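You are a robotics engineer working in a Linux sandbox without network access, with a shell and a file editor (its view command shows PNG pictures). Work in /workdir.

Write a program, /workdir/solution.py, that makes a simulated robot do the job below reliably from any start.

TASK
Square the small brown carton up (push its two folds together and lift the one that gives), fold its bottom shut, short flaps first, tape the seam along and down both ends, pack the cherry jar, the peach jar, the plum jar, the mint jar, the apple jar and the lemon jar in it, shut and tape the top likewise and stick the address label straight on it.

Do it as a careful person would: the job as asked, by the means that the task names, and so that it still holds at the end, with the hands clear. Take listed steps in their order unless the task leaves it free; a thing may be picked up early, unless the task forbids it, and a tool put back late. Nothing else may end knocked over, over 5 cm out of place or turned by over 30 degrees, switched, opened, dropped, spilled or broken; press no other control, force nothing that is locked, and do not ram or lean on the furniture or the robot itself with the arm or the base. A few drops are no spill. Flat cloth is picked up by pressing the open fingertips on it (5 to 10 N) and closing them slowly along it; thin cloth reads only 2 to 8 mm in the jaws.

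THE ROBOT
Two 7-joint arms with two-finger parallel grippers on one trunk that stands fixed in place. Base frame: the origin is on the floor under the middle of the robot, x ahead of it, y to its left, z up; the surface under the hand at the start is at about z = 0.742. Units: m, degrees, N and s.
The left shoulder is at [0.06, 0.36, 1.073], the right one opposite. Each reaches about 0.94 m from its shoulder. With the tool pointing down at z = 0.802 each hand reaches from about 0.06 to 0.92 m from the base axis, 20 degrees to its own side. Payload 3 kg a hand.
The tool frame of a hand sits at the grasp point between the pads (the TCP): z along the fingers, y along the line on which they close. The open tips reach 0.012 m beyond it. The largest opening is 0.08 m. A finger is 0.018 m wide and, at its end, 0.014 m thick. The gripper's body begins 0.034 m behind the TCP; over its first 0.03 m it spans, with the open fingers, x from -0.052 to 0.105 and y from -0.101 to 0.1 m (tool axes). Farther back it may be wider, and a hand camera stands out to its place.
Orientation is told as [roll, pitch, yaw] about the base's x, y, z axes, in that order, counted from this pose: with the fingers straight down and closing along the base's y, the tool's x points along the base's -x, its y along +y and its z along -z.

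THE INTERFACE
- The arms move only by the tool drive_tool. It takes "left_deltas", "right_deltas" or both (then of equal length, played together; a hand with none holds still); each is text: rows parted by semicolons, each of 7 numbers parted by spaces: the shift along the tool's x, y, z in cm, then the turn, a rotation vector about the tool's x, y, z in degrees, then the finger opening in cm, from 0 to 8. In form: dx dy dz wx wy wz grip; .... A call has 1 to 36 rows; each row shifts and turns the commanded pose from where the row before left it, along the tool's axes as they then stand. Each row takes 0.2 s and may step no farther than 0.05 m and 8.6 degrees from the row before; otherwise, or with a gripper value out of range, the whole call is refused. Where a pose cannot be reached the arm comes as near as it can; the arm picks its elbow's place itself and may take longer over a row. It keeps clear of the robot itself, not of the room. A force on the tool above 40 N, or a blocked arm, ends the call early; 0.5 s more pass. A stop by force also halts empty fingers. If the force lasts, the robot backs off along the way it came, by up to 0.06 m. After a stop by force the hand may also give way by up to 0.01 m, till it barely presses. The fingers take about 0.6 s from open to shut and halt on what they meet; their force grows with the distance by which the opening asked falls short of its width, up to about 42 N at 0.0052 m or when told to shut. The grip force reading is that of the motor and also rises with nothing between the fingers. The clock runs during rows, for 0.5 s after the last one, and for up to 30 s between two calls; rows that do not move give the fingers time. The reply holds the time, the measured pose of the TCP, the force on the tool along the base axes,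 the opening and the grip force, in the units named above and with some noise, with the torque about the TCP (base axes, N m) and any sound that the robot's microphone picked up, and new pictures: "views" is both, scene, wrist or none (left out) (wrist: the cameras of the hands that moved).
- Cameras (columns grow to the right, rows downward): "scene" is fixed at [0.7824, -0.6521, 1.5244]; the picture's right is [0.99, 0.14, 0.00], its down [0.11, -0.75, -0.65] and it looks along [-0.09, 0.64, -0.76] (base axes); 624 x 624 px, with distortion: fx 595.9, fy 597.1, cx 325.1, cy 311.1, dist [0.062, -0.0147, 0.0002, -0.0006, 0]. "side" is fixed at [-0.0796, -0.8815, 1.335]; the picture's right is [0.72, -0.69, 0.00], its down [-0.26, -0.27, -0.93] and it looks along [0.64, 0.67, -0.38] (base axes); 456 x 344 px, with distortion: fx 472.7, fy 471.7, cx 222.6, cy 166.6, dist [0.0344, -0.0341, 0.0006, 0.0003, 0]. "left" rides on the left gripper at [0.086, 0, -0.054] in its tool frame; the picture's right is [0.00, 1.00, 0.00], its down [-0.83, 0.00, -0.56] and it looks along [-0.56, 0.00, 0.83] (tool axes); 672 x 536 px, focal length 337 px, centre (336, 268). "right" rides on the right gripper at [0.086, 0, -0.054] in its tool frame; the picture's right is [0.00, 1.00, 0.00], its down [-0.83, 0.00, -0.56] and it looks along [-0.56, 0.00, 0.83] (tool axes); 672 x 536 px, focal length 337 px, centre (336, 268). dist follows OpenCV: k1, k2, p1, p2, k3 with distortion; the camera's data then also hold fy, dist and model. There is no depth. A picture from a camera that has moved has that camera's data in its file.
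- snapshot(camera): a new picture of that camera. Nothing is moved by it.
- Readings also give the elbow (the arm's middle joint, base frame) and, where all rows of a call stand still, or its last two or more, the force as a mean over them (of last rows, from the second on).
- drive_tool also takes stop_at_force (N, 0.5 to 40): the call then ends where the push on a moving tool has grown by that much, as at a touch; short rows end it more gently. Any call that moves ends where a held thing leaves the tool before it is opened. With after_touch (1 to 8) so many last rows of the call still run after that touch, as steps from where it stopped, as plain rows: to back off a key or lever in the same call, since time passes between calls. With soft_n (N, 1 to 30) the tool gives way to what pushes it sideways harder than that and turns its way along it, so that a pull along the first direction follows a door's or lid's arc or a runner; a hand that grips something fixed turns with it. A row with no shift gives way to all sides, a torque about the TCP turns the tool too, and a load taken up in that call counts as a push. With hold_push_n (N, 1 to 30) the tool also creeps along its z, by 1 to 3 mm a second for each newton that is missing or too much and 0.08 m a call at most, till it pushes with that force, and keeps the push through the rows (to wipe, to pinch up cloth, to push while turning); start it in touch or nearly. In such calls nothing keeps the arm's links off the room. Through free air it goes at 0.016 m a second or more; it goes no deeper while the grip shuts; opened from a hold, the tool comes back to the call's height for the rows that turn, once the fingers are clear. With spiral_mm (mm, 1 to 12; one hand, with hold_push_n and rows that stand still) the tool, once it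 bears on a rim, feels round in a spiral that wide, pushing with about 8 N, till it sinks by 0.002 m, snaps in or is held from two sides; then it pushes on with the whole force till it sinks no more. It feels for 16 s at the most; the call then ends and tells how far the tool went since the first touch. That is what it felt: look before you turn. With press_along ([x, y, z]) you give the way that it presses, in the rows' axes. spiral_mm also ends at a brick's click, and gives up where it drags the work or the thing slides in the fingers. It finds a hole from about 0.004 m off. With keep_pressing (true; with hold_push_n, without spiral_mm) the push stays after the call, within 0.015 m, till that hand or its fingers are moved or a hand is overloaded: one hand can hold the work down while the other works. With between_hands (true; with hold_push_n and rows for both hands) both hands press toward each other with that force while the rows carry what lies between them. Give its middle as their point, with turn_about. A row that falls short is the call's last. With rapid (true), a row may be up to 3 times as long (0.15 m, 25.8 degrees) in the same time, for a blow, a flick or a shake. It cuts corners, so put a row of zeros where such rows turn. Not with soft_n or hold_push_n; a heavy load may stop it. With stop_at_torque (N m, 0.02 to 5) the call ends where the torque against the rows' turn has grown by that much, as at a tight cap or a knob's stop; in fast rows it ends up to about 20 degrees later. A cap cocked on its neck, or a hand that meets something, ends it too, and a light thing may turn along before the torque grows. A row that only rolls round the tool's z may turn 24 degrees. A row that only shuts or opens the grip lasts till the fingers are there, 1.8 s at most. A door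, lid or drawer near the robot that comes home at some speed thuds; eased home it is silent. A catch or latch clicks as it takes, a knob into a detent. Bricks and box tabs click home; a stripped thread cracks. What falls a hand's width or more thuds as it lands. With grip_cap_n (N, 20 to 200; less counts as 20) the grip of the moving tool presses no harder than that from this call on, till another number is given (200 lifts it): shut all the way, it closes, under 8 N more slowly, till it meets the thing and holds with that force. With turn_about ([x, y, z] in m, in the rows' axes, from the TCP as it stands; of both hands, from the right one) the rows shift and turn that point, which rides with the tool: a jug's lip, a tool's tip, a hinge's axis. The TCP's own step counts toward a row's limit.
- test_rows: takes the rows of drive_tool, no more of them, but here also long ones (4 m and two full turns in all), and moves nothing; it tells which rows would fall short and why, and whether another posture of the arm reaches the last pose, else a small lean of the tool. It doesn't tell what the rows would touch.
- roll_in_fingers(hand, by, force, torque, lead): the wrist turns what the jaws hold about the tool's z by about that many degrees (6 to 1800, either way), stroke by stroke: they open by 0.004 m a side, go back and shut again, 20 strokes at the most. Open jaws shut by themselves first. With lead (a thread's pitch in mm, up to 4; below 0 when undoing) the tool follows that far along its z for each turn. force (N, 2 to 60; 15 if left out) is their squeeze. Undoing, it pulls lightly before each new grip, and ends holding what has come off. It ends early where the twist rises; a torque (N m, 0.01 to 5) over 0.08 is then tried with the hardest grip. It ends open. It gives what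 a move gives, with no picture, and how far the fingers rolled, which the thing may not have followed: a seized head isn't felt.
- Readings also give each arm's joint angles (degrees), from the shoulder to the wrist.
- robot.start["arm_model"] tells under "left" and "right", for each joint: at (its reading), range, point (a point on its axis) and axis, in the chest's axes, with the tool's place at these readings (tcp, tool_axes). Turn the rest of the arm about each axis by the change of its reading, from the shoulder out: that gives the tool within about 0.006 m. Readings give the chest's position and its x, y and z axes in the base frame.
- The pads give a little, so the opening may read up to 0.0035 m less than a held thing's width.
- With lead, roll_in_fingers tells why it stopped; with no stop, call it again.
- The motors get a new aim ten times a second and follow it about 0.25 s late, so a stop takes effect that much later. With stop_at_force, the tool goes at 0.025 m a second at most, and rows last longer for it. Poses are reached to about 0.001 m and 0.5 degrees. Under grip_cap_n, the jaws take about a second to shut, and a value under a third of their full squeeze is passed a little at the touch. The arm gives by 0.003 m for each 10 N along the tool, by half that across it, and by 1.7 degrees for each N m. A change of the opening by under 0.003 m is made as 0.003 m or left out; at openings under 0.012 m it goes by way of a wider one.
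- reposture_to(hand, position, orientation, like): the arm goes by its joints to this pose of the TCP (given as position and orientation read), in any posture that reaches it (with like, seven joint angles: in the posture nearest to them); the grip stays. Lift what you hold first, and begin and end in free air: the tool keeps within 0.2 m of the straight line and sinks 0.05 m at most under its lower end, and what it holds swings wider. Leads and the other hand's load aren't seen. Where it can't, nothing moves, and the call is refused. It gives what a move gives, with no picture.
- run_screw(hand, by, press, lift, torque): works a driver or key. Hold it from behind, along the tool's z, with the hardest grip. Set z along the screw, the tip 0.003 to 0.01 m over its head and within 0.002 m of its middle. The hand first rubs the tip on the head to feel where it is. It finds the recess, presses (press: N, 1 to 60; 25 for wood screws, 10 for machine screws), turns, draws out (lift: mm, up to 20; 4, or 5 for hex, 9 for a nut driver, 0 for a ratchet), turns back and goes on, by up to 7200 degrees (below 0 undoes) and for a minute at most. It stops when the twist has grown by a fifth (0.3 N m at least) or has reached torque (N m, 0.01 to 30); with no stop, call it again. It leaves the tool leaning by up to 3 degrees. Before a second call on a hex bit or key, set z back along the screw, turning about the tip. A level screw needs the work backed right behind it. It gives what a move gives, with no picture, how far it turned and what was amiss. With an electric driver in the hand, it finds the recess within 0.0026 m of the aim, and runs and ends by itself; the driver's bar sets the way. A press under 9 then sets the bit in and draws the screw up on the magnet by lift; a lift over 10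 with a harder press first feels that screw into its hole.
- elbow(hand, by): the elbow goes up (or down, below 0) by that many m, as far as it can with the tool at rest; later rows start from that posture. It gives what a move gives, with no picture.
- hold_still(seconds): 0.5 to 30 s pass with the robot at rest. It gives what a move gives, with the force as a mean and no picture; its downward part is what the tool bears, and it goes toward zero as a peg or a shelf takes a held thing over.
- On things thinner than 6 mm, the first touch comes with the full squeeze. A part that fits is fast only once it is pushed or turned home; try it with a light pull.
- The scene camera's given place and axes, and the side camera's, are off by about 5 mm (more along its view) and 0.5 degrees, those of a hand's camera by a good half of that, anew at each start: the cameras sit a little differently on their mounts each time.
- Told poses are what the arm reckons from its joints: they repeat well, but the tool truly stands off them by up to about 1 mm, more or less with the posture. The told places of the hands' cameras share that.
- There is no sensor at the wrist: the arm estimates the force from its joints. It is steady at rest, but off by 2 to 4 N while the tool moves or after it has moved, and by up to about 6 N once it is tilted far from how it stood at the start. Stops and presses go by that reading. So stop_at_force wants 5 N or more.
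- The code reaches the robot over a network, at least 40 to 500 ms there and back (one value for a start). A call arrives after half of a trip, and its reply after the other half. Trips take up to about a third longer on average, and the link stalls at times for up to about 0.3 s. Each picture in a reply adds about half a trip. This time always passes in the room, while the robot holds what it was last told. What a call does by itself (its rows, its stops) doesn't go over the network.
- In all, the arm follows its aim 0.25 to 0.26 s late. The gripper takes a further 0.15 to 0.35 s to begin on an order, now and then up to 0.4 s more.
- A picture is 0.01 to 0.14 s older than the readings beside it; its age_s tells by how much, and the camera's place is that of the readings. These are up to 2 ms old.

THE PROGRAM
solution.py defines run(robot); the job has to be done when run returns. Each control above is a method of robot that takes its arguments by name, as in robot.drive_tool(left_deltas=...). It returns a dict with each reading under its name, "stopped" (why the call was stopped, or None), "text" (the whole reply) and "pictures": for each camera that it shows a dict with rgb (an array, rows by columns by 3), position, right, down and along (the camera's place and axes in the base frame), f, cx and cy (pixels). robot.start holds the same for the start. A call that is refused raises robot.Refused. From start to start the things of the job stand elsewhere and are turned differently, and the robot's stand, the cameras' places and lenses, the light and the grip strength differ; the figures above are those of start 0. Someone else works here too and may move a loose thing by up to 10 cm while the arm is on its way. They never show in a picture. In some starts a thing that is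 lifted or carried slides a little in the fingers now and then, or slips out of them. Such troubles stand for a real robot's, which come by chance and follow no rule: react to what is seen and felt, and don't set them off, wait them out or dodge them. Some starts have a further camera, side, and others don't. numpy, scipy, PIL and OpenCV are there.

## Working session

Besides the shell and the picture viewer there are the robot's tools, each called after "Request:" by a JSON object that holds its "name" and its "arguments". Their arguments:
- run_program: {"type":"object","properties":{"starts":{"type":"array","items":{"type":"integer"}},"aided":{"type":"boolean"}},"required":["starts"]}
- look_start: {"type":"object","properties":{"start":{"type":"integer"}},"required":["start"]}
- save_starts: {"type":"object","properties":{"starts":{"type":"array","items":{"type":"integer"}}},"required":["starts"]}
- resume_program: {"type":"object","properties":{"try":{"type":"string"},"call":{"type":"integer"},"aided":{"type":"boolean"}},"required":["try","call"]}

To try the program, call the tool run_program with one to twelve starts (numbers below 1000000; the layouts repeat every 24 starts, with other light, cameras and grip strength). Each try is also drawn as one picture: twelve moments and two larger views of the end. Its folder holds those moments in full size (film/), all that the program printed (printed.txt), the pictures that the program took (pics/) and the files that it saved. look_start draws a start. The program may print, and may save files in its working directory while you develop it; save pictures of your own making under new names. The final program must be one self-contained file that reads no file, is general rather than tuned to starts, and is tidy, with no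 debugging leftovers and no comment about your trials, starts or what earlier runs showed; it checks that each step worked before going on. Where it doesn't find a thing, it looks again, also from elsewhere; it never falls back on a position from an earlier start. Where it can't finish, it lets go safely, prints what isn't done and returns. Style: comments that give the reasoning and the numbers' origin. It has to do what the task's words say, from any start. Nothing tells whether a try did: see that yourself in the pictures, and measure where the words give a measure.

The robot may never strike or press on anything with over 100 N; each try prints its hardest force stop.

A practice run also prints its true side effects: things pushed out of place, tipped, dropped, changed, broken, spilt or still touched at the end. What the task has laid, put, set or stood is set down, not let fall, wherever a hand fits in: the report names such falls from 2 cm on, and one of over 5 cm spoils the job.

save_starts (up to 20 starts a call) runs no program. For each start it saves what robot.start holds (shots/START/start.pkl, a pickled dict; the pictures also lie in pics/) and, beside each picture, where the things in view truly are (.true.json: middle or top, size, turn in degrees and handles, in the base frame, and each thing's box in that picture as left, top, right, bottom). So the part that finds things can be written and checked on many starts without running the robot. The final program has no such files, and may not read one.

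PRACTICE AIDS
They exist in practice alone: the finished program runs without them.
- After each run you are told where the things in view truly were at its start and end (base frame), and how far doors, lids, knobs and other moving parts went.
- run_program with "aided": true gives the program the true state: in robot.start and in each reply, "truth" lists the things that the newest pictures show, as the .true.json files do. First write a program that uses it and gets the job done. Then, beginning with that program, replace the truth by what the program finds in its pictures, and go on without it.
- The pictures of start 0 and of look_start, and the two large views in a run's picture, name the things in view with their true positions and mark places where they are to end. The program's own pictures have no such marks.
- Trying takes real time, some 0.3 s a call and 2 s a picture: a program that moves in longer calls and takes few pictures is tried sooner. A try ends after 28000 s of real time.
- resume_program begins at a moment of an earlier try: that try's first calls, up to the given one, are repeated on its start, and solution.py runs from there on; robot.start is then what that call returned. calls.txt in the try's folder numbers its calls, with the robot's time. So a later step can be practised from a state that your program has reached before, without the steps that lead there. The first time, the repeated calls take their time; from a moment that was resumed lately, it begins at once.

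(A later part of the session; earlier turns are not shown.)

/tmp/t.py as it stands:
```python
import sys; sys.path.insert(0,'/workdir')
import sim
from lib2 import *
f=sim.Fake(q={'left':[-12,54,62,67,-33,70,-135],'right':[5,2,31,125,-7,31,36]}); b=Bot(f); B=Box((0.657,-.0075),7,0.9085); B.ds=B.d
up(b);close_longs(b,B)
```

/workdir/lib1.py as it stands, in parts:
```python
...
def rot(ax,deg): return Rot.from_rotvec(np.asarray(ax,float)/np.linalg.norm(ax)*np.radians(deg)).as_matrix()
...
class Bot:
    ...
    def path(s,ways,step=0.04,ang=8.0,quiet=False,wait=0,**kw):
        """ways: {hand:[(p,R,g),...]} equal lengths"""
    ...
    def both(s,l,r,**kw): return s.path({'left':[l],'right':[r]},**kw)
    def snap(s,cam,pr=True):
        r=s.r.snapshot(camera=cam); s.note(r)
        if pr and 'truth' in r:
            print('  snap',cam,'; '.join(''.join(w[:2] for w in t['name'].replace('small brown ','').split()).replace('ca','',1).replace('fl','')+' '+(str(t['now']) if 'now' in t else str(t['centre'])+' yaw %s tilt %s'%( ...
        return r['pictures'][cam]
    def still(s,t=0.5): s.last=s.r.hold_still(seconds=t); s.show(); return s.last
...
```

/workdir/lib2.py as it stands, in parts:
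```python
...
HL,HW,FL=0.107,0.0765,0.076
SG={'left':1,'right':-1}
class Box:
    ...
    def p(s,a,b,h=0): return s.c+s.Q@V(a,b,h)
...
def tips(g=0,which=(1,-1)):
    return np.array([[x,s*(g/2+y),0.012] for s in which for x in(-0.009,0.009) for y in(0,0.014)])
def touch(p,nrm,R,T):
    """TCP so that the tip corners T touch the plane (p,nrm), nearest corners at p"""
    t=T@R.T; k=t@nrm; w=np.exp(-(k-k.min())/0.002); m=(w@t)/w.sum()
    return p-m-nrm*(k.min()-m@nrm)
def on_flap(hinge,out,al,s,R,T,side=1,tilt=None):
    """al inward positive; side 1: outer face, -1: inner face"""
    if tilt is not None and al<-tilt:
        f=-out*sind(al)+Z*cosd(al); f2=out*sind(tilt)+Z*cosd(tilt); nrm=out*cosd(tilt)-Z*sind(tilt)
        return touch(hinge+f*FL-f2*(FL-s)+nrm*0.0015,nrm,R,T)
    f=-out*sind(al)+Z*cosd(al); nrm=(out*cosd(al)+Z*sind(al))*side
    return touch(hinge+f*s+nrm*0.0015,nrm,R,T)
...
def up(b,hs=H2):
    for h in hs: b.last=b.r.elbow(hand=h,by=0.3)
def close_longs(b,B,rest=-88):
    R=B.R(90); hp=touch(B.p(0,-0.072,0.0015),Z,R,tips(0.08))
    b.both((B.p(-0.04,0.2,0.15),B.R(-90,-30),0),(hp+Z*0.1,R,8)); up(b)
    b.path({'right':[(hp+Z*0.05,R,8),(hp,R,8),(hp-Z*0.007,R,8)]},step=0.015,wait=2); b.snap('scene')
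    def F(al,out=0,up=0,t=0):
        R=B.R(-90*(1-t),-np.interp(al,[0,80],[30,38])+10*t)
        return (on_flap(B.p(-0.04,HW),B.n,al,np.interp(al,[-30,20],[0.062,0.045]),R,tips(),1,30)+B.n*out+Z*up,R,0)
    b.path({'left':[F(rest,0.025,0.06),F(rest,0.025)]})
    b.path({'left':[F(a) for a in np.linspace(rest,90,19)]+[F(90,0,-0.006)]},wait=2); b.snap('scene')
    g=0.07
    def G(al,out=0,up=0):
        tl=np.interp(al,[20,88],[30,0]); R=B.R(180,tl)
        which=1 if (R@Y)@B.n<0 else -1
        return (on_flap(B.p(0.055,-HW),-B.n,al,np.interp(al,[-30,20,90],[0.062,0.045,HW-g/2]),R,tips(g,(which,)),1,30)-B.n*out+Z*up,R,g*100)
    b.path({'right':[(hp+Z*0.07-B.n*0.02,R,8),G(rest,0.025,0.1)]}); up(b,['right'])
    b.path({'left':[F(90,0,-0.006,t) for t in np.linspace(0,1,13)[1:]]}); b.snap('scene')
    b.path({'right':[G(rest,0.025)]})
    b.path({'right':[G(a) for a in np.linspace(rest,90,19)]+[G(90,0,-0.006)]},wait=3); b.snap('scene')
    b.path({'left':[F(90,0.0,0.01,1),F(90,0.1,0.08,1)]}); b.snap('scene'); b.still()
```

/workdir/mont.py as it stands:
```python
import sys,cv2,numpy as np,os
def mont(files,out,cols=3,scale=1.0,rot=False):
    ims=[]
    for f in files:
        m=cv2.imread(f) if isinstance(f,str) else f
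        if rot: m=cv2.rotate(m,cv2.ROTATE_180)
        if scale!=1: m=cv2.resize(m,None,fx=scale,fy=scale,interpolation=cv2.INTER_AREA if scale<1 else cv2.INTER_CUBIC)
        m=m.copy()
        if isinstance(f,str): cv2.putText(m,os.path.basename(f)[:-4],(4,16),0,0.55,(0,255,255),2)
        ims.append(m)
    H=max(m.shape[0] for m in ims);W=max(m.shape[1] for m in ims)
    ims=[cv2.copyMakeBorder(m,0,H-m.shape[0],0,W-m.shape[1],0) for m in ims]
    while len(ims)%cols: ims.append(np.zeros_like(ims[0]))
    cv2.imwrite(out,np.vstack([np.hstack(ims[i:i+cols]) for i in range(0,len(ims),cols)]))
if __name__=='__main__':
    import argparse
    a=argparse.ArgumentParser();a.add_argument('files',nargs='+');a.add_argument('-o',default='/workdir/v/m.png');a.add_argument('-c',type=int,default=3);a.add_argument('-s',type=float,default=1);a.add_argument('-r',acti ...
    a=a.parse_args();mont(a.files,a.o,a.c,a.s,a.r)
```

```bash
cd /workdir
python3 - <<'E'
s=open('lib2.py').read()
i=s.index('def close_longs')
s=s[:i]+'''def close_longs(b,B,rest=-88):
    R=B.R(90); hp=touch(B.p(0,-0.072,0.0015),Z,R,tips(0.08))
    b.both((B.p(-0.02,0.2,0.15),B.R(-90,-30),8),(hp+Z*0.1,R,8)); up(b)
    b.path({'right':[(hp+Z*0.05,R,8),(hp,R,8),(hp-Z*0.008,R,8)]},step=0.015,wait=2); b.snap('scene')
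    def F(h,al,out=0,up=0):
        sg=SG[h]; R=B.R(-90*sg,-sg*np.interp(al,[0,80],[30,40 if sg>0 else 33]))
        s=np.interp(al,[-30,20],[0.062,0.042 if sg>0 else 0.05])
        return (on_flap(B.p(-0.025 if sg>0 else 0.035,HW*sg),B.n*sg,al,s,R,tips(0.08),1,30)+B.n*sg*out+Z*up,R,8)
    b.path({'left':[F('left',rest,0.025,0.06),F('left',rest,0.025)]})
    b.path({'left':[F('left',a) for a in np.linspace(rest,90,19)]+[F('left',90,0,-0.006)]},wait=2); b.snap('scene')
    b.path({'right':[(hp+Z*0.05-B.n*0.02,R,8),F('right',rest,0.025,0.06),F('right',rest,0.025)]})
    b.path({'right':[F('right',a) for a in np.linspace(rest,90,19)]+[F('right',90,0,-0.003)]},wait=2); b.snap('scene')
    p0,R0,_=F('right',90,0,-0.003); piv=B.p(0.035-0.047,-(HW-0.05),0.0015)
    def tw(a,lift,dz=0):
        Q=rot(Z,a)@rot(B.n,-lift); return (piv+Q@(p0-piv)+Z*dz,Q@R0,8)
    b.path({'right':[tw(0,3),tw(8,3),tw(16,3),tw(24,3),tw(33,3),tw(33,0),tw(33,0,-0.005)]},wait=2); b.snap('scene')
    b.path({'left':[F('left',90,0.01,0.015),F('left',90,0.12,0.08)]}); b.snap('scene'); b.still()
'''
open('lib2.py','w').write(s)
E
(cd /tmp; python3 t.py)
```

```text
  1 l ELBOW arms 52 wall 183 l[22,38,2,68,16,66,-156]
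  2 r ELBOW arms 52 wall 183 r[5,2,31,125,-7,31,36]
  3 lr arms 65 wall 114 l[18,3,-8,121,37,53,-94] r[-3,27,33,94,-16,64,-63]
  4 l ELBOW arms 192 wall 114 l[18,3,-8,121,37,53,-94]
  5 r ELBOW arms 192 wall 114 r[23,23,2,94,-1,63,-72]
  6 r arms 192 wall 114 r[23,31,2,99,-1,50,-71]
  7 l arms 177 wall 118 l[18,17,-4,125,52,38,-110]
  8 l arms 41 wall 138 l[23,25,4,113,63,35,-108]
  9 r arms 51 wall 161 r[0,34,10,97,31,52,-109]
 10 r arms 37 wall 161 r[10,37,14,93,33,47,-98]
 11 r arms 8 wall 161 r[11,48,17,73,20,72,-115]
 12 l arms 19 wall 122 l[16,9,-2,123,55,47,-108]
```

Request:
{"name": "resume_program", "arguments": {"try": "028_start0", "call": 123, "aided": true}}

```text
start 0: the program ran to its end; ended at 303 s after 25 calls; force stops 0; side effects: gift carton back bottom is still touched; gift carton front bottom is still touched; picture: runs/031_start0/film.png
truly, at the start (base frame, m): small brown carton middle [0.71, 0.045, 0.744], turned -90.0 degrees; cherry jar middle [0.645, 0.215, 0.77], turned -105.0 degrees; small brown carton inside top [0.67, 0.045, 0.82], turned -90.0 degrees; peach jar middle [0.736, 0.18, 0.77], turned -87.0 degrees; plum jar middle [0.809, 0.215, 0.77], turned -91.0 degrees; mint jar middle [0.636, -0.4, 0.77], turned -87.0 degrees; apple jar middle [0.667, -0.257, 0.77], turned -166.0 degrees; lemon jar middle [0.897, -0.303, 0.77], turned -11.0 degrees; address label middle [0.76, -0.395, 0.817], turned -90.0 degrees; small brown carton left bottom flap middle [0.63, 0.075, 0.75], turned to 0.0 degrees (shut 90.0, open 0.0); small brown carton front bottom flap middle [0.626, 0.045, 0.744], turned to 0.0 degrees (shut 90.0, open 0.0); small brown carton right bottom flap middle [0.63, -0.135, 0.746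], turned to -0.0 degrees (shut 90.0, open 0.0); small brown carton back bottom flap middle [0.626, -0.105, 0.753], turned to 0.0 degrees (shut 90.0, open 0.0); small brown carton left wall middle [0.71, 0.075, 0.75], turned to 2.0 degrees (shut 90.0, open 0.0); label feeder middle [0.786, -0.395, 0.779], turned -90.0 degrees; small brown carton right wall middle [0.71, -0.135, 0.746], turned to 2.0 degrees (shut 90.0, open 0.0)
truly, at the end (base frame, m): small brown carton middle [0.67, -0.086, 0.863], turned 8.0 degrees; cherry jar middle [0.584, 0.4, 0.77], turned -105.0 degrees; small brown carton inside top [0.659, -0.01, 0.903], turned 8.0 degrees; peach jar middle [0.661, 0.41, 0.77], turned -117.0 degrees; plum jar middle [0.585, 0.252, 0.77], turned -91.0 degrees; mint jar middle [0.681, -0.55, 0.77], turned -87.0 degrees; apple jar middle [0.6, -0.55, 0.77], turned -166.0 degrees; lemon jar middle [0.897, -0.303, 0.77], turned -11.0 degrees; address label middle [0.76, -0.395, 0.817], turned -90.0 degrees; small brown carton back bottom flap middle [0.654, 0.029, 0.909], turned to 90.3 degrees (shut 90.0, open 0.0); small brown carton right bottom flap middle [0.727, 0.0, 0.905], turned to 90.0 degrees (shut 90.0, open 0.0); small brown carton front bottom flap middle [0.665, -0.048, 0.909], turned to 90.3 degrees (shut 90.0, open 0.0); small brown carton left bottom flap middle [0.591, -0.019, 0.905], turned to 90.0 degrees (shut 90.0, open 0.0); small brown carton back wall middle [0.649, 0.067, 0.863], turned to 90.1 degrees (shut 90.0, open 0.0); small brown carton right wall middle [0.765, 0.005, 0.863], turned to 89.9 degrees (shut 90.0, open 0.0); small brown carton left wall middle [0.554, -0.024, 0.863], turned to 89.9 degrees (shut 90.0, open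 0.0)
truly, parts that move: small brown carton left bottom flap turns from 90 (shut) to 0 (open) degrees: 0 at the start, 0 to 90 on the way, 90 at the end; small brown carton front bottom flap turns from 90 (shut) to 0 (open) degrees: 0 at the start, -86.9 to 90.3 on the way, 90.3 at the end; small brown carton right bottom flap turns from 90 (shut) to 0 (open) degrees: -0 at the start, -0 to 90 on the way, 90 at the end; small brown carton back bottom flap turns from 90 (shut) to 0 (open) degrees: 0 at the start, -82.8 to 90.3 on the way, 90.3 at the end; small brown carton left wall turns from 90 (shut) to 0 (open) degrees: 2 at the start, 2 to 90.4 on the way, 89.9 at the end; small brown carton right wall turns from 90 (shut) to 0 (open) degrees: 2 at the start, 2 to 90.4 on the way, 89.9 at the end; small brown carton back wall turns from 90 (shut) to 0 (open) degrees: 89.6 at the start, 89.6 to 90.1 on the way, 90.1 at the end; small brown carton front top flap turns from 90 (shut) to 0 (open) degrees: 0.2 at the start, 0.2 to 0.2 on the way, 0.2 at the end
```

```bash
cd /workdir; W=160 ./lg; ./rp; python3 mont.py $(ls runs/031*/pics/*_left.png | tail -2) $(ls runs/031*/pics/*_right.png | tail -1) $(ls runs/031*/pics/*_scene.png | tail -1) -c 2 -s 0.8
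```

```text
/workdir/runs/031_start0
  snap scene  [0.667, -0.084, 0.863] yaw 7.0 tilt 90; lebo 63.7; ribo 61.0; lewa 90.4; babo -82.8; riwa 90.4; frbo -83.6; bawa 89.6
box [ 0.657  -0.0075  0.9085] 7.258030107651251 short normal 7.447416850195167
   l [0.6115, 0.1887, 1.0574] [0.0, -30.0, -82.7] F [0.6, -0.5, -0.4] T [0.2, 0.16, 0.14] g 0.0797 0.1 [0, 2, 11, 122, 36, 52, -94]  
   r [0.6665, -0.0795, 1.0216] [0.1, -0.4, 97.2] F [-2.4, -0.2, -0.8] T [-0.02, -0.26, 0.01] g 0.0797 0.0 [-5, 28, 36, 93, -17, 65, -62]  
   r [0.6664, -0.0783, 0.9232] [-0.1, -0.2, 97.0] F [-3.6, 0.1, 17.2] T [-0.29, 0.18, -0.18] g 0.0797 0.1 [7, 32, 20, 98, -13, 52, -64]  
  snap scene  [0.669, -0.083, 0.863] yaw 8.0 tilt 90; frbo -85.7; lebo 86.5; ribo 86.6; lewa 90.3; riwa 90.3; frto 0.2; bawa 89.7
   l [0.608, 0.1728, 0.9034] [0.1, -30.0, -83.0] F [-0.2, 1.1, 0.1] T [0.01, 0.04, 0.22] g 0.0797 0.0 [4, 17, 11, 126, 46, 35, -107]  
   l [0.6276, 0.0254, 0.9255] [0.2, -40.2, -83.0] F [-2.3, 5.3, 16.7] T [0.13, 0.48, -0.04] g 0.08 0.2 [8, 25, 20, 114, 55, 31, -104]  
  snap scene  [0.67, -0.086, 0.863] yaw 8.0 tilt 90; babo 90.3; frbo -86.9; lebo 90.0; bawa 90.0; ribo 90.0; lewa 90.0; riwa 90.0
   r [0.7142, -0.1877, 0.903] [0.1, -30.2, 97.1] F [-0.1, -1.0, -1.8] T [0.04, 0.04, -0.02] g 0.0797 0.0 [-17, 38, 30, 98, 16, 49, -100]  
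   r [0.6955, -0.0295, 0.9255] [0.0, -33.0, 97.1] F [-0.4, -3.0, 4.8] T [0.02, -0.18, -0.06] g 0.0797 0.3 [-5, 41, 33, 94, 16, 44, -89]  
  snap scene  [0.67, -0.086, 0.863] yaw 8.0 tilt 90; babo 90.3; frbo 90.3; ribo 90.0; lebo 90.0; bawa 90.1; riwa 89.9; lewa 89.9
   r [0.6832, -0.0033, 0.9252] [0.0, -33.4, 130.0] F [-5.5, -2.9, 15.6] T [-0.1, 0.25, -0.08] g 0.0797 0.6 [-1, 52, 35, 73, 5, 71, -108]  
  snap scene  [0.67, -0.087, 0.863] yaw 8.0 tilt 90; babo 90.3; ribo 90.0; frbo 90.3; lebo 90.0; bawa 90.1; riwa 89.9; lewa 89.9
   l [0.6124, 0.143, 1.0034] [0.4, -40.1, -82.9] F [0.5, 1.0, 1.3] T [0.07, 0.15, 0.1] g 0.0797 0.0 [-1, 9, 16, 124, 53, 45, -106]  
  snap scene  [0.67, -0.086, 0.863] yaw 8.0 tilt 90; babo 90.3; ribo 90.0; frbo 90.3; lebo 90.0; bawa 90.1; riwa 89.9; lewa 89.9
   l [0.6125, 0.143, 1.0036] [0.4, -40.1, -82.9] F [0.5, 1.1, 1.3] T [0.06, 0.14, 0.09] g 0.0797 0.1 [-2, 9, 16, 124, 53, 45, -106]  
   r [0.6833, -0.0021, 0.9254] [-0.1, -33.5, 130.0] F [-4.9, -0.9, 15.7] T [-0.03, 0.27, -0.08] g 0.0797 0.7 [-1, 52, 35, 73, 5, 71, -108]  
   l [0.66, 0.2997, 0.9995] [-0.1, -0.3, 0.2] F [-0.5, 0.2, -0.8] T [0.0, 0.16, 0.09] g 0.0797 0.1 [6, 14, -1, 112, 0, 54, 6]  
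  snap left  [0.67, -0.086, 0.863] yaw 8.0 tilt 90; babo 90.3; ribo 90.0; frbo 90.3; lebo 90.0; bawa 90.1; riwa 89.9; lewa 89.9; rito 0.0
   l [0.7502, 0.2992, 0.9492] [-0.2, -0.1, 0.0] F [0.4, -0.3, -1.0] T [0.12, 0.12, 0.04] g 0.0797 0.0 [6, 32, -1, 91, 1, 57, 5]  
  snap left  [0.67, -0.086, 0.863] yaw 8.0 tilt 90; babo 90.3; ribo 90.0; frbo 90.3; lebo 90.0; bawa 90.1; riwa 89.9; lewa 89.9; rito 0.0
  snap right  [0.67, -0.086, 0.863] yaw 8.0 tilt 90; babo 90.3; ribo 90.0; frbo 90.3; lebo 90.0; bawa 90.1; riwa 89.9; lewa 89.9
148 302.8 s snapshot;
```

View /workdir/v/m.png

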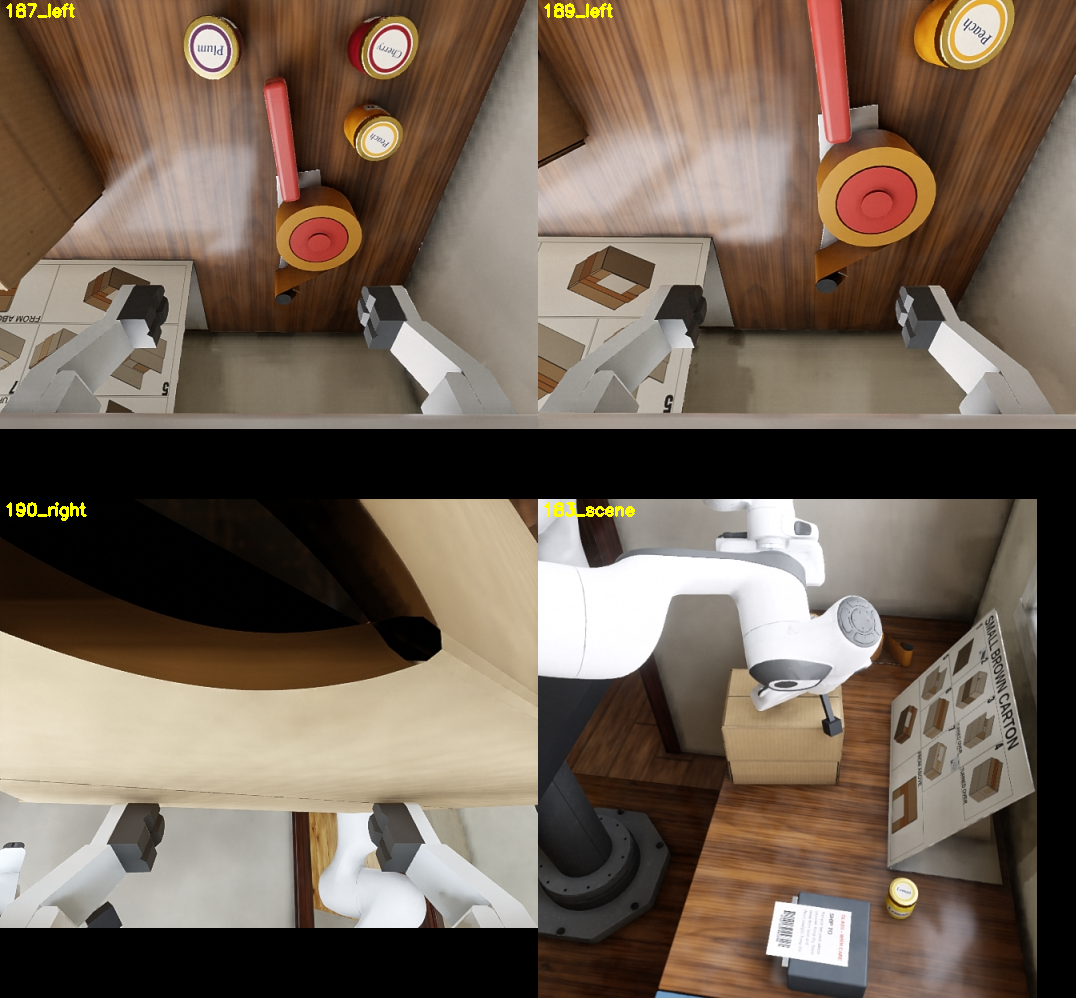

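```bash
cd /workdir; ls; cat lib1.py; cat lib2.py; cat solution.py
```

```text
__pycache__
kin.py
lg
lib0.py
lib1.py
lib2.py
mont.py
pics
rp
runs
shots
sim.py
solution.py
start0
tr.py
v
vt.py
import numpy as np, cv2, time, pickle, json
from scipy.spatial.transform import Rotation as Rot
np.set_printoptions(precision=4,suppress=True,linewidth=200)
R0=np.diag([-1.,1.,-1.])
X,Y,Z=np.eye(3)
TZ=0.742
def rpy(r,p,y): return Rot.from_euler('xyz',[r,p,y],degrees=True).as_matrix()@R0
def rot(ax,deg): return Rot.from_rotvec(np.asarray(ax,float)/np.linalg.norm(ax)*np.radians(deg)).as_matrix()
def to_rpy(R): return Rot.from_matrix(R@R0.T).as_euler('xyz',degrees=True)
def V(*a): return np.array(a,float)
def unit(a): return a/np.linalg.norm(a)
def sind(a): return np.sin(np.radians(a))
def cosd(a): return np.cos(np.radians(a))
H2=('left','right')
class Bot:
    def __init__(s,robot):
        s.r=robot; s.last=robot.start; s.grip={h:min(8.0,robot.start[h+'_opening']*100) for h in H2}
        for h in H2:
            if robot.start[h+'_grip_force']>8: s.grip[h]=0.0
        s.T={}; s.note(robot.start); s.sync()
    def sync(s,hs=H2):
        s.cmd=getattr(s,'cmd',{})
        for h in hs: s.cmd[h]=s.pose(h)
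    def note(s,r):
        for t in r.get('truth',[]): s.T[t['name'].replace('small brown ','')]=t
    def pose(s,h): return np.array(s.last[h+'_position']),rpy(*s.last[h+'_orientation'])
    def show(s,hs=H2,tag=''):
        for h in hs: print(' ',tag,h[0],s.last[h+'_position'],s.last[h+'_orientation'],'F',s.last[h+'_wrist_force'],'T',s.last[h+'_torque'],'g',s.last[h+'_opening'],s.last[h+'_grip_force'],[round(q) for q in s.last[h+'_joint angles']],s.last['stopped'] or '',s.last.get('sound',''))
    def path(s,ways,step=0.04,ang=8.0,quiet=False,wait=0,**kw):
        """ways: {hand:[(p,R,g),...]} equal lengths"""
        hs=list(ways); cur={h:s.cmd[h] for h in hs}; seq={h:[] for h in hs}
        for i in range(len(ways[hs[0]])):
            n=1;tg={}
            for h in hs:
                p,R,g=ways[h][i]
                p=cur[h][0] if p is None else np.array(p,float); R=cur[h][1] if R is None else R
                if g is not None: s.grip[h]=g
                rv=Rot.from_matrix(cur[h][1].T@R).as_rotvec(); tg[h]=(p,R,rv)
                n=max(n,int(np.ceil(max(np.linalg.norm(p-cur[h][0])/step,np.degrees(np.linalg.norm(rv))/ang)-1e-6)))
            for h in hs:
                p,R,rv=tg[h]
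                for k in range(1,n+1): seq[h].append((cur[h][0]+(p-cur[h][0])*k/n,cur[h][1]@Rot.from_rotvec(rv*k/n).as_matrix(),s.grip[h]))
                cur[h]=(p,R)
        for h in hs: seq[h]+= [seq[h][-1]]*wait
        N=len(seq[hs[0]]); views=kw.pop('views',None); i=0
        while i<N:
            args={}
            for h in hs:
                p,R=s.cmd[h]; rows=[]
                for q,Q,g in seq[h][i:i+36]:
                    d=R.T@(q-p); w=Rot.from_matrix(R.T@Q).as_rotvec(degrees=True)
                    if np.linalg.norm(d)>0.0495: d*=0.0495/np.linalg.norm(d)
                    if np.linalg.norm(w)>8.55: w*=8.55/np.linalg.norm(w)
                    rows.append(' '.join('%.4f'%v for v in (*(d*100),*w,g))); p=p+R@d; R=R@Rot.from_rotvec(w,degrees=True).as_matrix()
                args[h+'_deltas']='; '.join(rows); s.cmd[h]=(p,R)
            i+=36
            if i>=N and views: args['views']=views
            s.last=s.r.drive_tool(**args,**kw); s.note(s.last)
            if s.last['stopped']: s.sync(); break
            if 'short' in s.last['text']: print('SHORT',[l for l in s.last['text'].split('\n') if 'short' in l]); s.sync(hs)
            if 'hold_push_n' in kw or 'soft_n' in kw: s.sync(hs)
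        if not quiet: s.show(hs)
        return s.last
    def move(s,h,p=None,R=None,g=None,**kw): return s.path({h:[(p,R,g)]},**kw)
    def both(s,l,r,**kw): return s.path({'left':[l],'right':[r]},**kw)
    def snap(s,cam,pr=True):
        r=s.r.snapshot(camera=cam); s.note(r)
        if pr and 'truth' in r:
            print('  snap',cam,'; '.join(''.join(w[:2] for w in t['name'].replace('small brown ','').split()).replace('ca','',1).replace('fl','')+' '+(str(t['now']) if 'now' in t else str(t['centre'])+' yaw %s tilt %s'%(t.get('yaw'),t.get('tilt'))) for t in r['truth'] if 'carton' in t['name'] and 'inside' not in t['name']))
        return r['pictures'][cam]
    def still(s,t=0.5): s.last=s.r.hold_still(seconds=t); s.show(); return s.last
import builtins
_log=open('log.txt','w')
def print(*a,**k): builtins.print(*a,**k,file=_log,flush=True)
def move_jar(b,h,name,to,yaw=0,yaw2=None):
    c=V(*b.T[name+' jar']['centre']); R=rpy(0,0,yaw); R2=rpy(0,0,yaw if yaw2 is None else yaw2)
    b.move(h,[c[0],c[1],0.86],R,g=7,quiet=True)
    b.move(h,[c[0],c[1],0.785],R,step=0.025,quiet=True)
    b.move(h,g=0,quiet=True,grip_cap_n=25); b.show([h])
    b.path({h:[([c[0],c[1],0.86],R,0),([to[0],to[1],0.86],R2,0)]},quiet=True)
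    b.move(h,[to[0],to[1],0.7855],step=0.02,quiet=True,wait=1)
    b.move(h,g=7,quiet=True)
    b.move(h,[to[0],to[1],0.88],quiet=True)
from lib1 import *
HL,HW,FL=0.107,0.0765,0.076
SG={'left':1,'right':-1}
class Box:
    """carton frame: d along seam (away), n left; z = height of long creases"""
    def __init__(s,c,psi,z): s.c=V(c[0],c[1],z); s.psi=psi; s.Q=rot(Z,psi); s.d=s.Q@X; s.n=s.Q@Y
    def p(s,a,b,h=0): return s.c+s.Q@V(a,b,h)
    def R(s,yaw=0,roll=0,pitch=0): return s.Q@rot(Y,pitch)@rot(X,roll)@rpy(0,0,yaw)
def box_truth(b,z):
    b.snap('scene'); T=b.T
    t=T['carton']; f=V(*t['centre']); ph=T['carton left wall']['now']
    l=V(*T['carton left wall']['centre']); r=V(*T['carton right wall']['centre']); c=(l+r)/2
    psi=(np.degrees(np.arctan2(*(l-r)[1::-1]))+90)%180-90
    B=Box(c,psi,z); e=(c-f)*[1,1,0]; e=unit(e)*np.sign(e@B.n); B.ds=np.cross(e,Z); print('box',B.c,B.psi,'short normal',np.degrees(np.arctan2(B.ds[1],B.ds[0])))
    return B
def tips(g=0,which=(1,-1)):
    return np.array([[x,s*(g/2+y),0.012] for s in which for x in(-0.009,0.009) for y in(0,0.014)])
def touch(p,nrm,R,T):
    """TCP so that the tip corners T touch the plane (p,nrm), nearest corners at p"""
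    t=T@R.T; k=t@nrm; w=np.exp(-(k-k.min())/0.002); m=(w@t)/w.sum()
    return p-m-nrm*(k.min()-m@nrm)
def on_flap(hinge,out,al,s,R,T,side=1,tilt=None):
    """al inward positive; side 1: outer face, -1: inner face"""
    if tilt is not None and al<-tilt:
        f=-out*sind(al)+Z*cosd(al); f2=out*sind(tilt)+Z*cosd(tilt); nrm=out*cosd(tilt)-Z*sind(tilt)
        return touch(hinge+f*FL-f2*(FL-s)+nrm*0.0015,nrm,R,T)
    f=-out*sind(al)+Z*cosd(al); nrm=(out*cosd(al)+Z*sind(al))*side
    return touch(hinge+f*s+nrm*0.0015,nrm,R,T)
def splay(b,B,top=150):
    def at(h,al,up=0):
        sg=SG[h]; R=B.R(-90*sg,-sg*np.interp(al,[-10,40],[15,0]))
        return (on_flap(B.p(0,sg*HW),B.n*sg,-al,0.06,R,tips(),-1)+Z*up,R,0)
    b.path({h:[at(h,-9,0.08),at(h,-9)] for h in H2})
    b.path({h:[at(h,a) for a in np.arange(0,top+1,10)] for h in H2},wait=8); b.snap('scene')
    b.path({h:[at(h,a) for a in np.arange(top,59,-15)]+[at(h,60,0.1)] for h in H2}); b.snap('scene')
def crease_shorts(b,B,top=112):
    def at(h,al,up=0):
        sg=SG[h]
        R=B.R(-180,-np.interp(al,[0,80],[25,8]),0) if h=='left' else B.R(0,np.interp(al,[0,80],[10,8]),-20)
        return (on_flap(B.p(sg*HL,0,-0.0035),B.ds*sg,al,np.interp(al,[0,100],[0.055,0.047]),R,tips())+Z*up,R,0)
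    b.path({h:[at(h,-24,0.09),at(h,-24)] for h in H2})
    b.path({h:[at(h,a) for a in np.linspace(0,top,12)] for h in H2},wait=12); b.snap('scene')
    b.path({h:[at(h,a) for a in np.arange(top,29,-15)]+[at(h,30,0.1)] for h in H2}); b.snap('scene')

def up(b,hs=H2):
    for h in hs: b.last=b.r.elbow(hand=h,by=0.3)
def close_longs(b,B,rest=-88):
    R=B.R(90); hp=touch(B.p(0,-0.072,0.0015),Z,R,tips(0.08))
    b.both((B.p(-0.02,0.2,0.15),B.R(-90,-30),8),(hp+Z*0.1,R,8)); up(b)
    b.path({'right':[(hp+Z*0.05,R,8),(hp,R,8),(hp-Z*0.008,R,8)]},step=0.015,wait=2); b.snap('scene')
    def F(h,al,out=0,up=0):
        sg=SG[h]; R=B.R(-90*sg,-sg*np.interp(al,[0,80],[30,40 if sg>0 else 33]))
        s=np.interp(al,[-30,20],[0.062,0.042 if sg>0 else 0.05])
        return (on_flap(B.p(-0.025 if sg>0 else 0.035,HW*sg),B.n*sg,al,s,R,tips(0.08),1,30)+B.n*sg*out+Z*up,R,8)
    b.path({'left':[F('left',rest,0.025,0.06),F('left',rest,0.025)]})
    b.path({'left':[F('left',a) for a in np.linspace(rest,90,19)]+[F('left',90,0,-0.006)]},wait=2); b.snap('scene')
    b.path({'right':[(hp+Z*0.05-B.n*0.02,R,8),F('right',rest,0.025,0.06),F('right',rest,0.025)]})
    b.path({'right':[F('right',a) for a in np.linspace(rest,90,19)]+[F('right',90,0,-0.003)]},wait=2); b.snap('scene')
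    p0,R0,_=F('right',90,0,-0.003); piv=B.p(0.035-0.047,-(HW-0.05),0.0015)
    def tw(a,lift,dz=0):
        Q=rot(Z,a)@rot(B.n,-lift); return (piv+Q@(p0-piv)+Z*dz,Q@R0,8)
    b.path({'right':[tw(0,3),tw(8,3),tw(16,3),tw(24,3),tw(33,3),tw(33,0),tw(33,0,-0.005)]},wait=2); b.snap('scene')
    b.path({'left':[F('left',90,0.01,0.015),F('left',90,0.12,0.08)]}); b.snap('scene'); b.still()
import sys; sys.path.insert(0,'/workdir')
from lib2 import *
def run(robot):
    b=Bot(robot)
    B=box_truth(b,0.9085); up(b)
    close_longs(b,B)
    b.move('left',[0.66,0.3,1.0],rpy(0,0,0),g=8); up(b,['left'])
    b.snap('left')
    b.move('left',[0.75,0.3,0.95],rpy(0,0,0)); b.snap('left'); b.snap('right')
```

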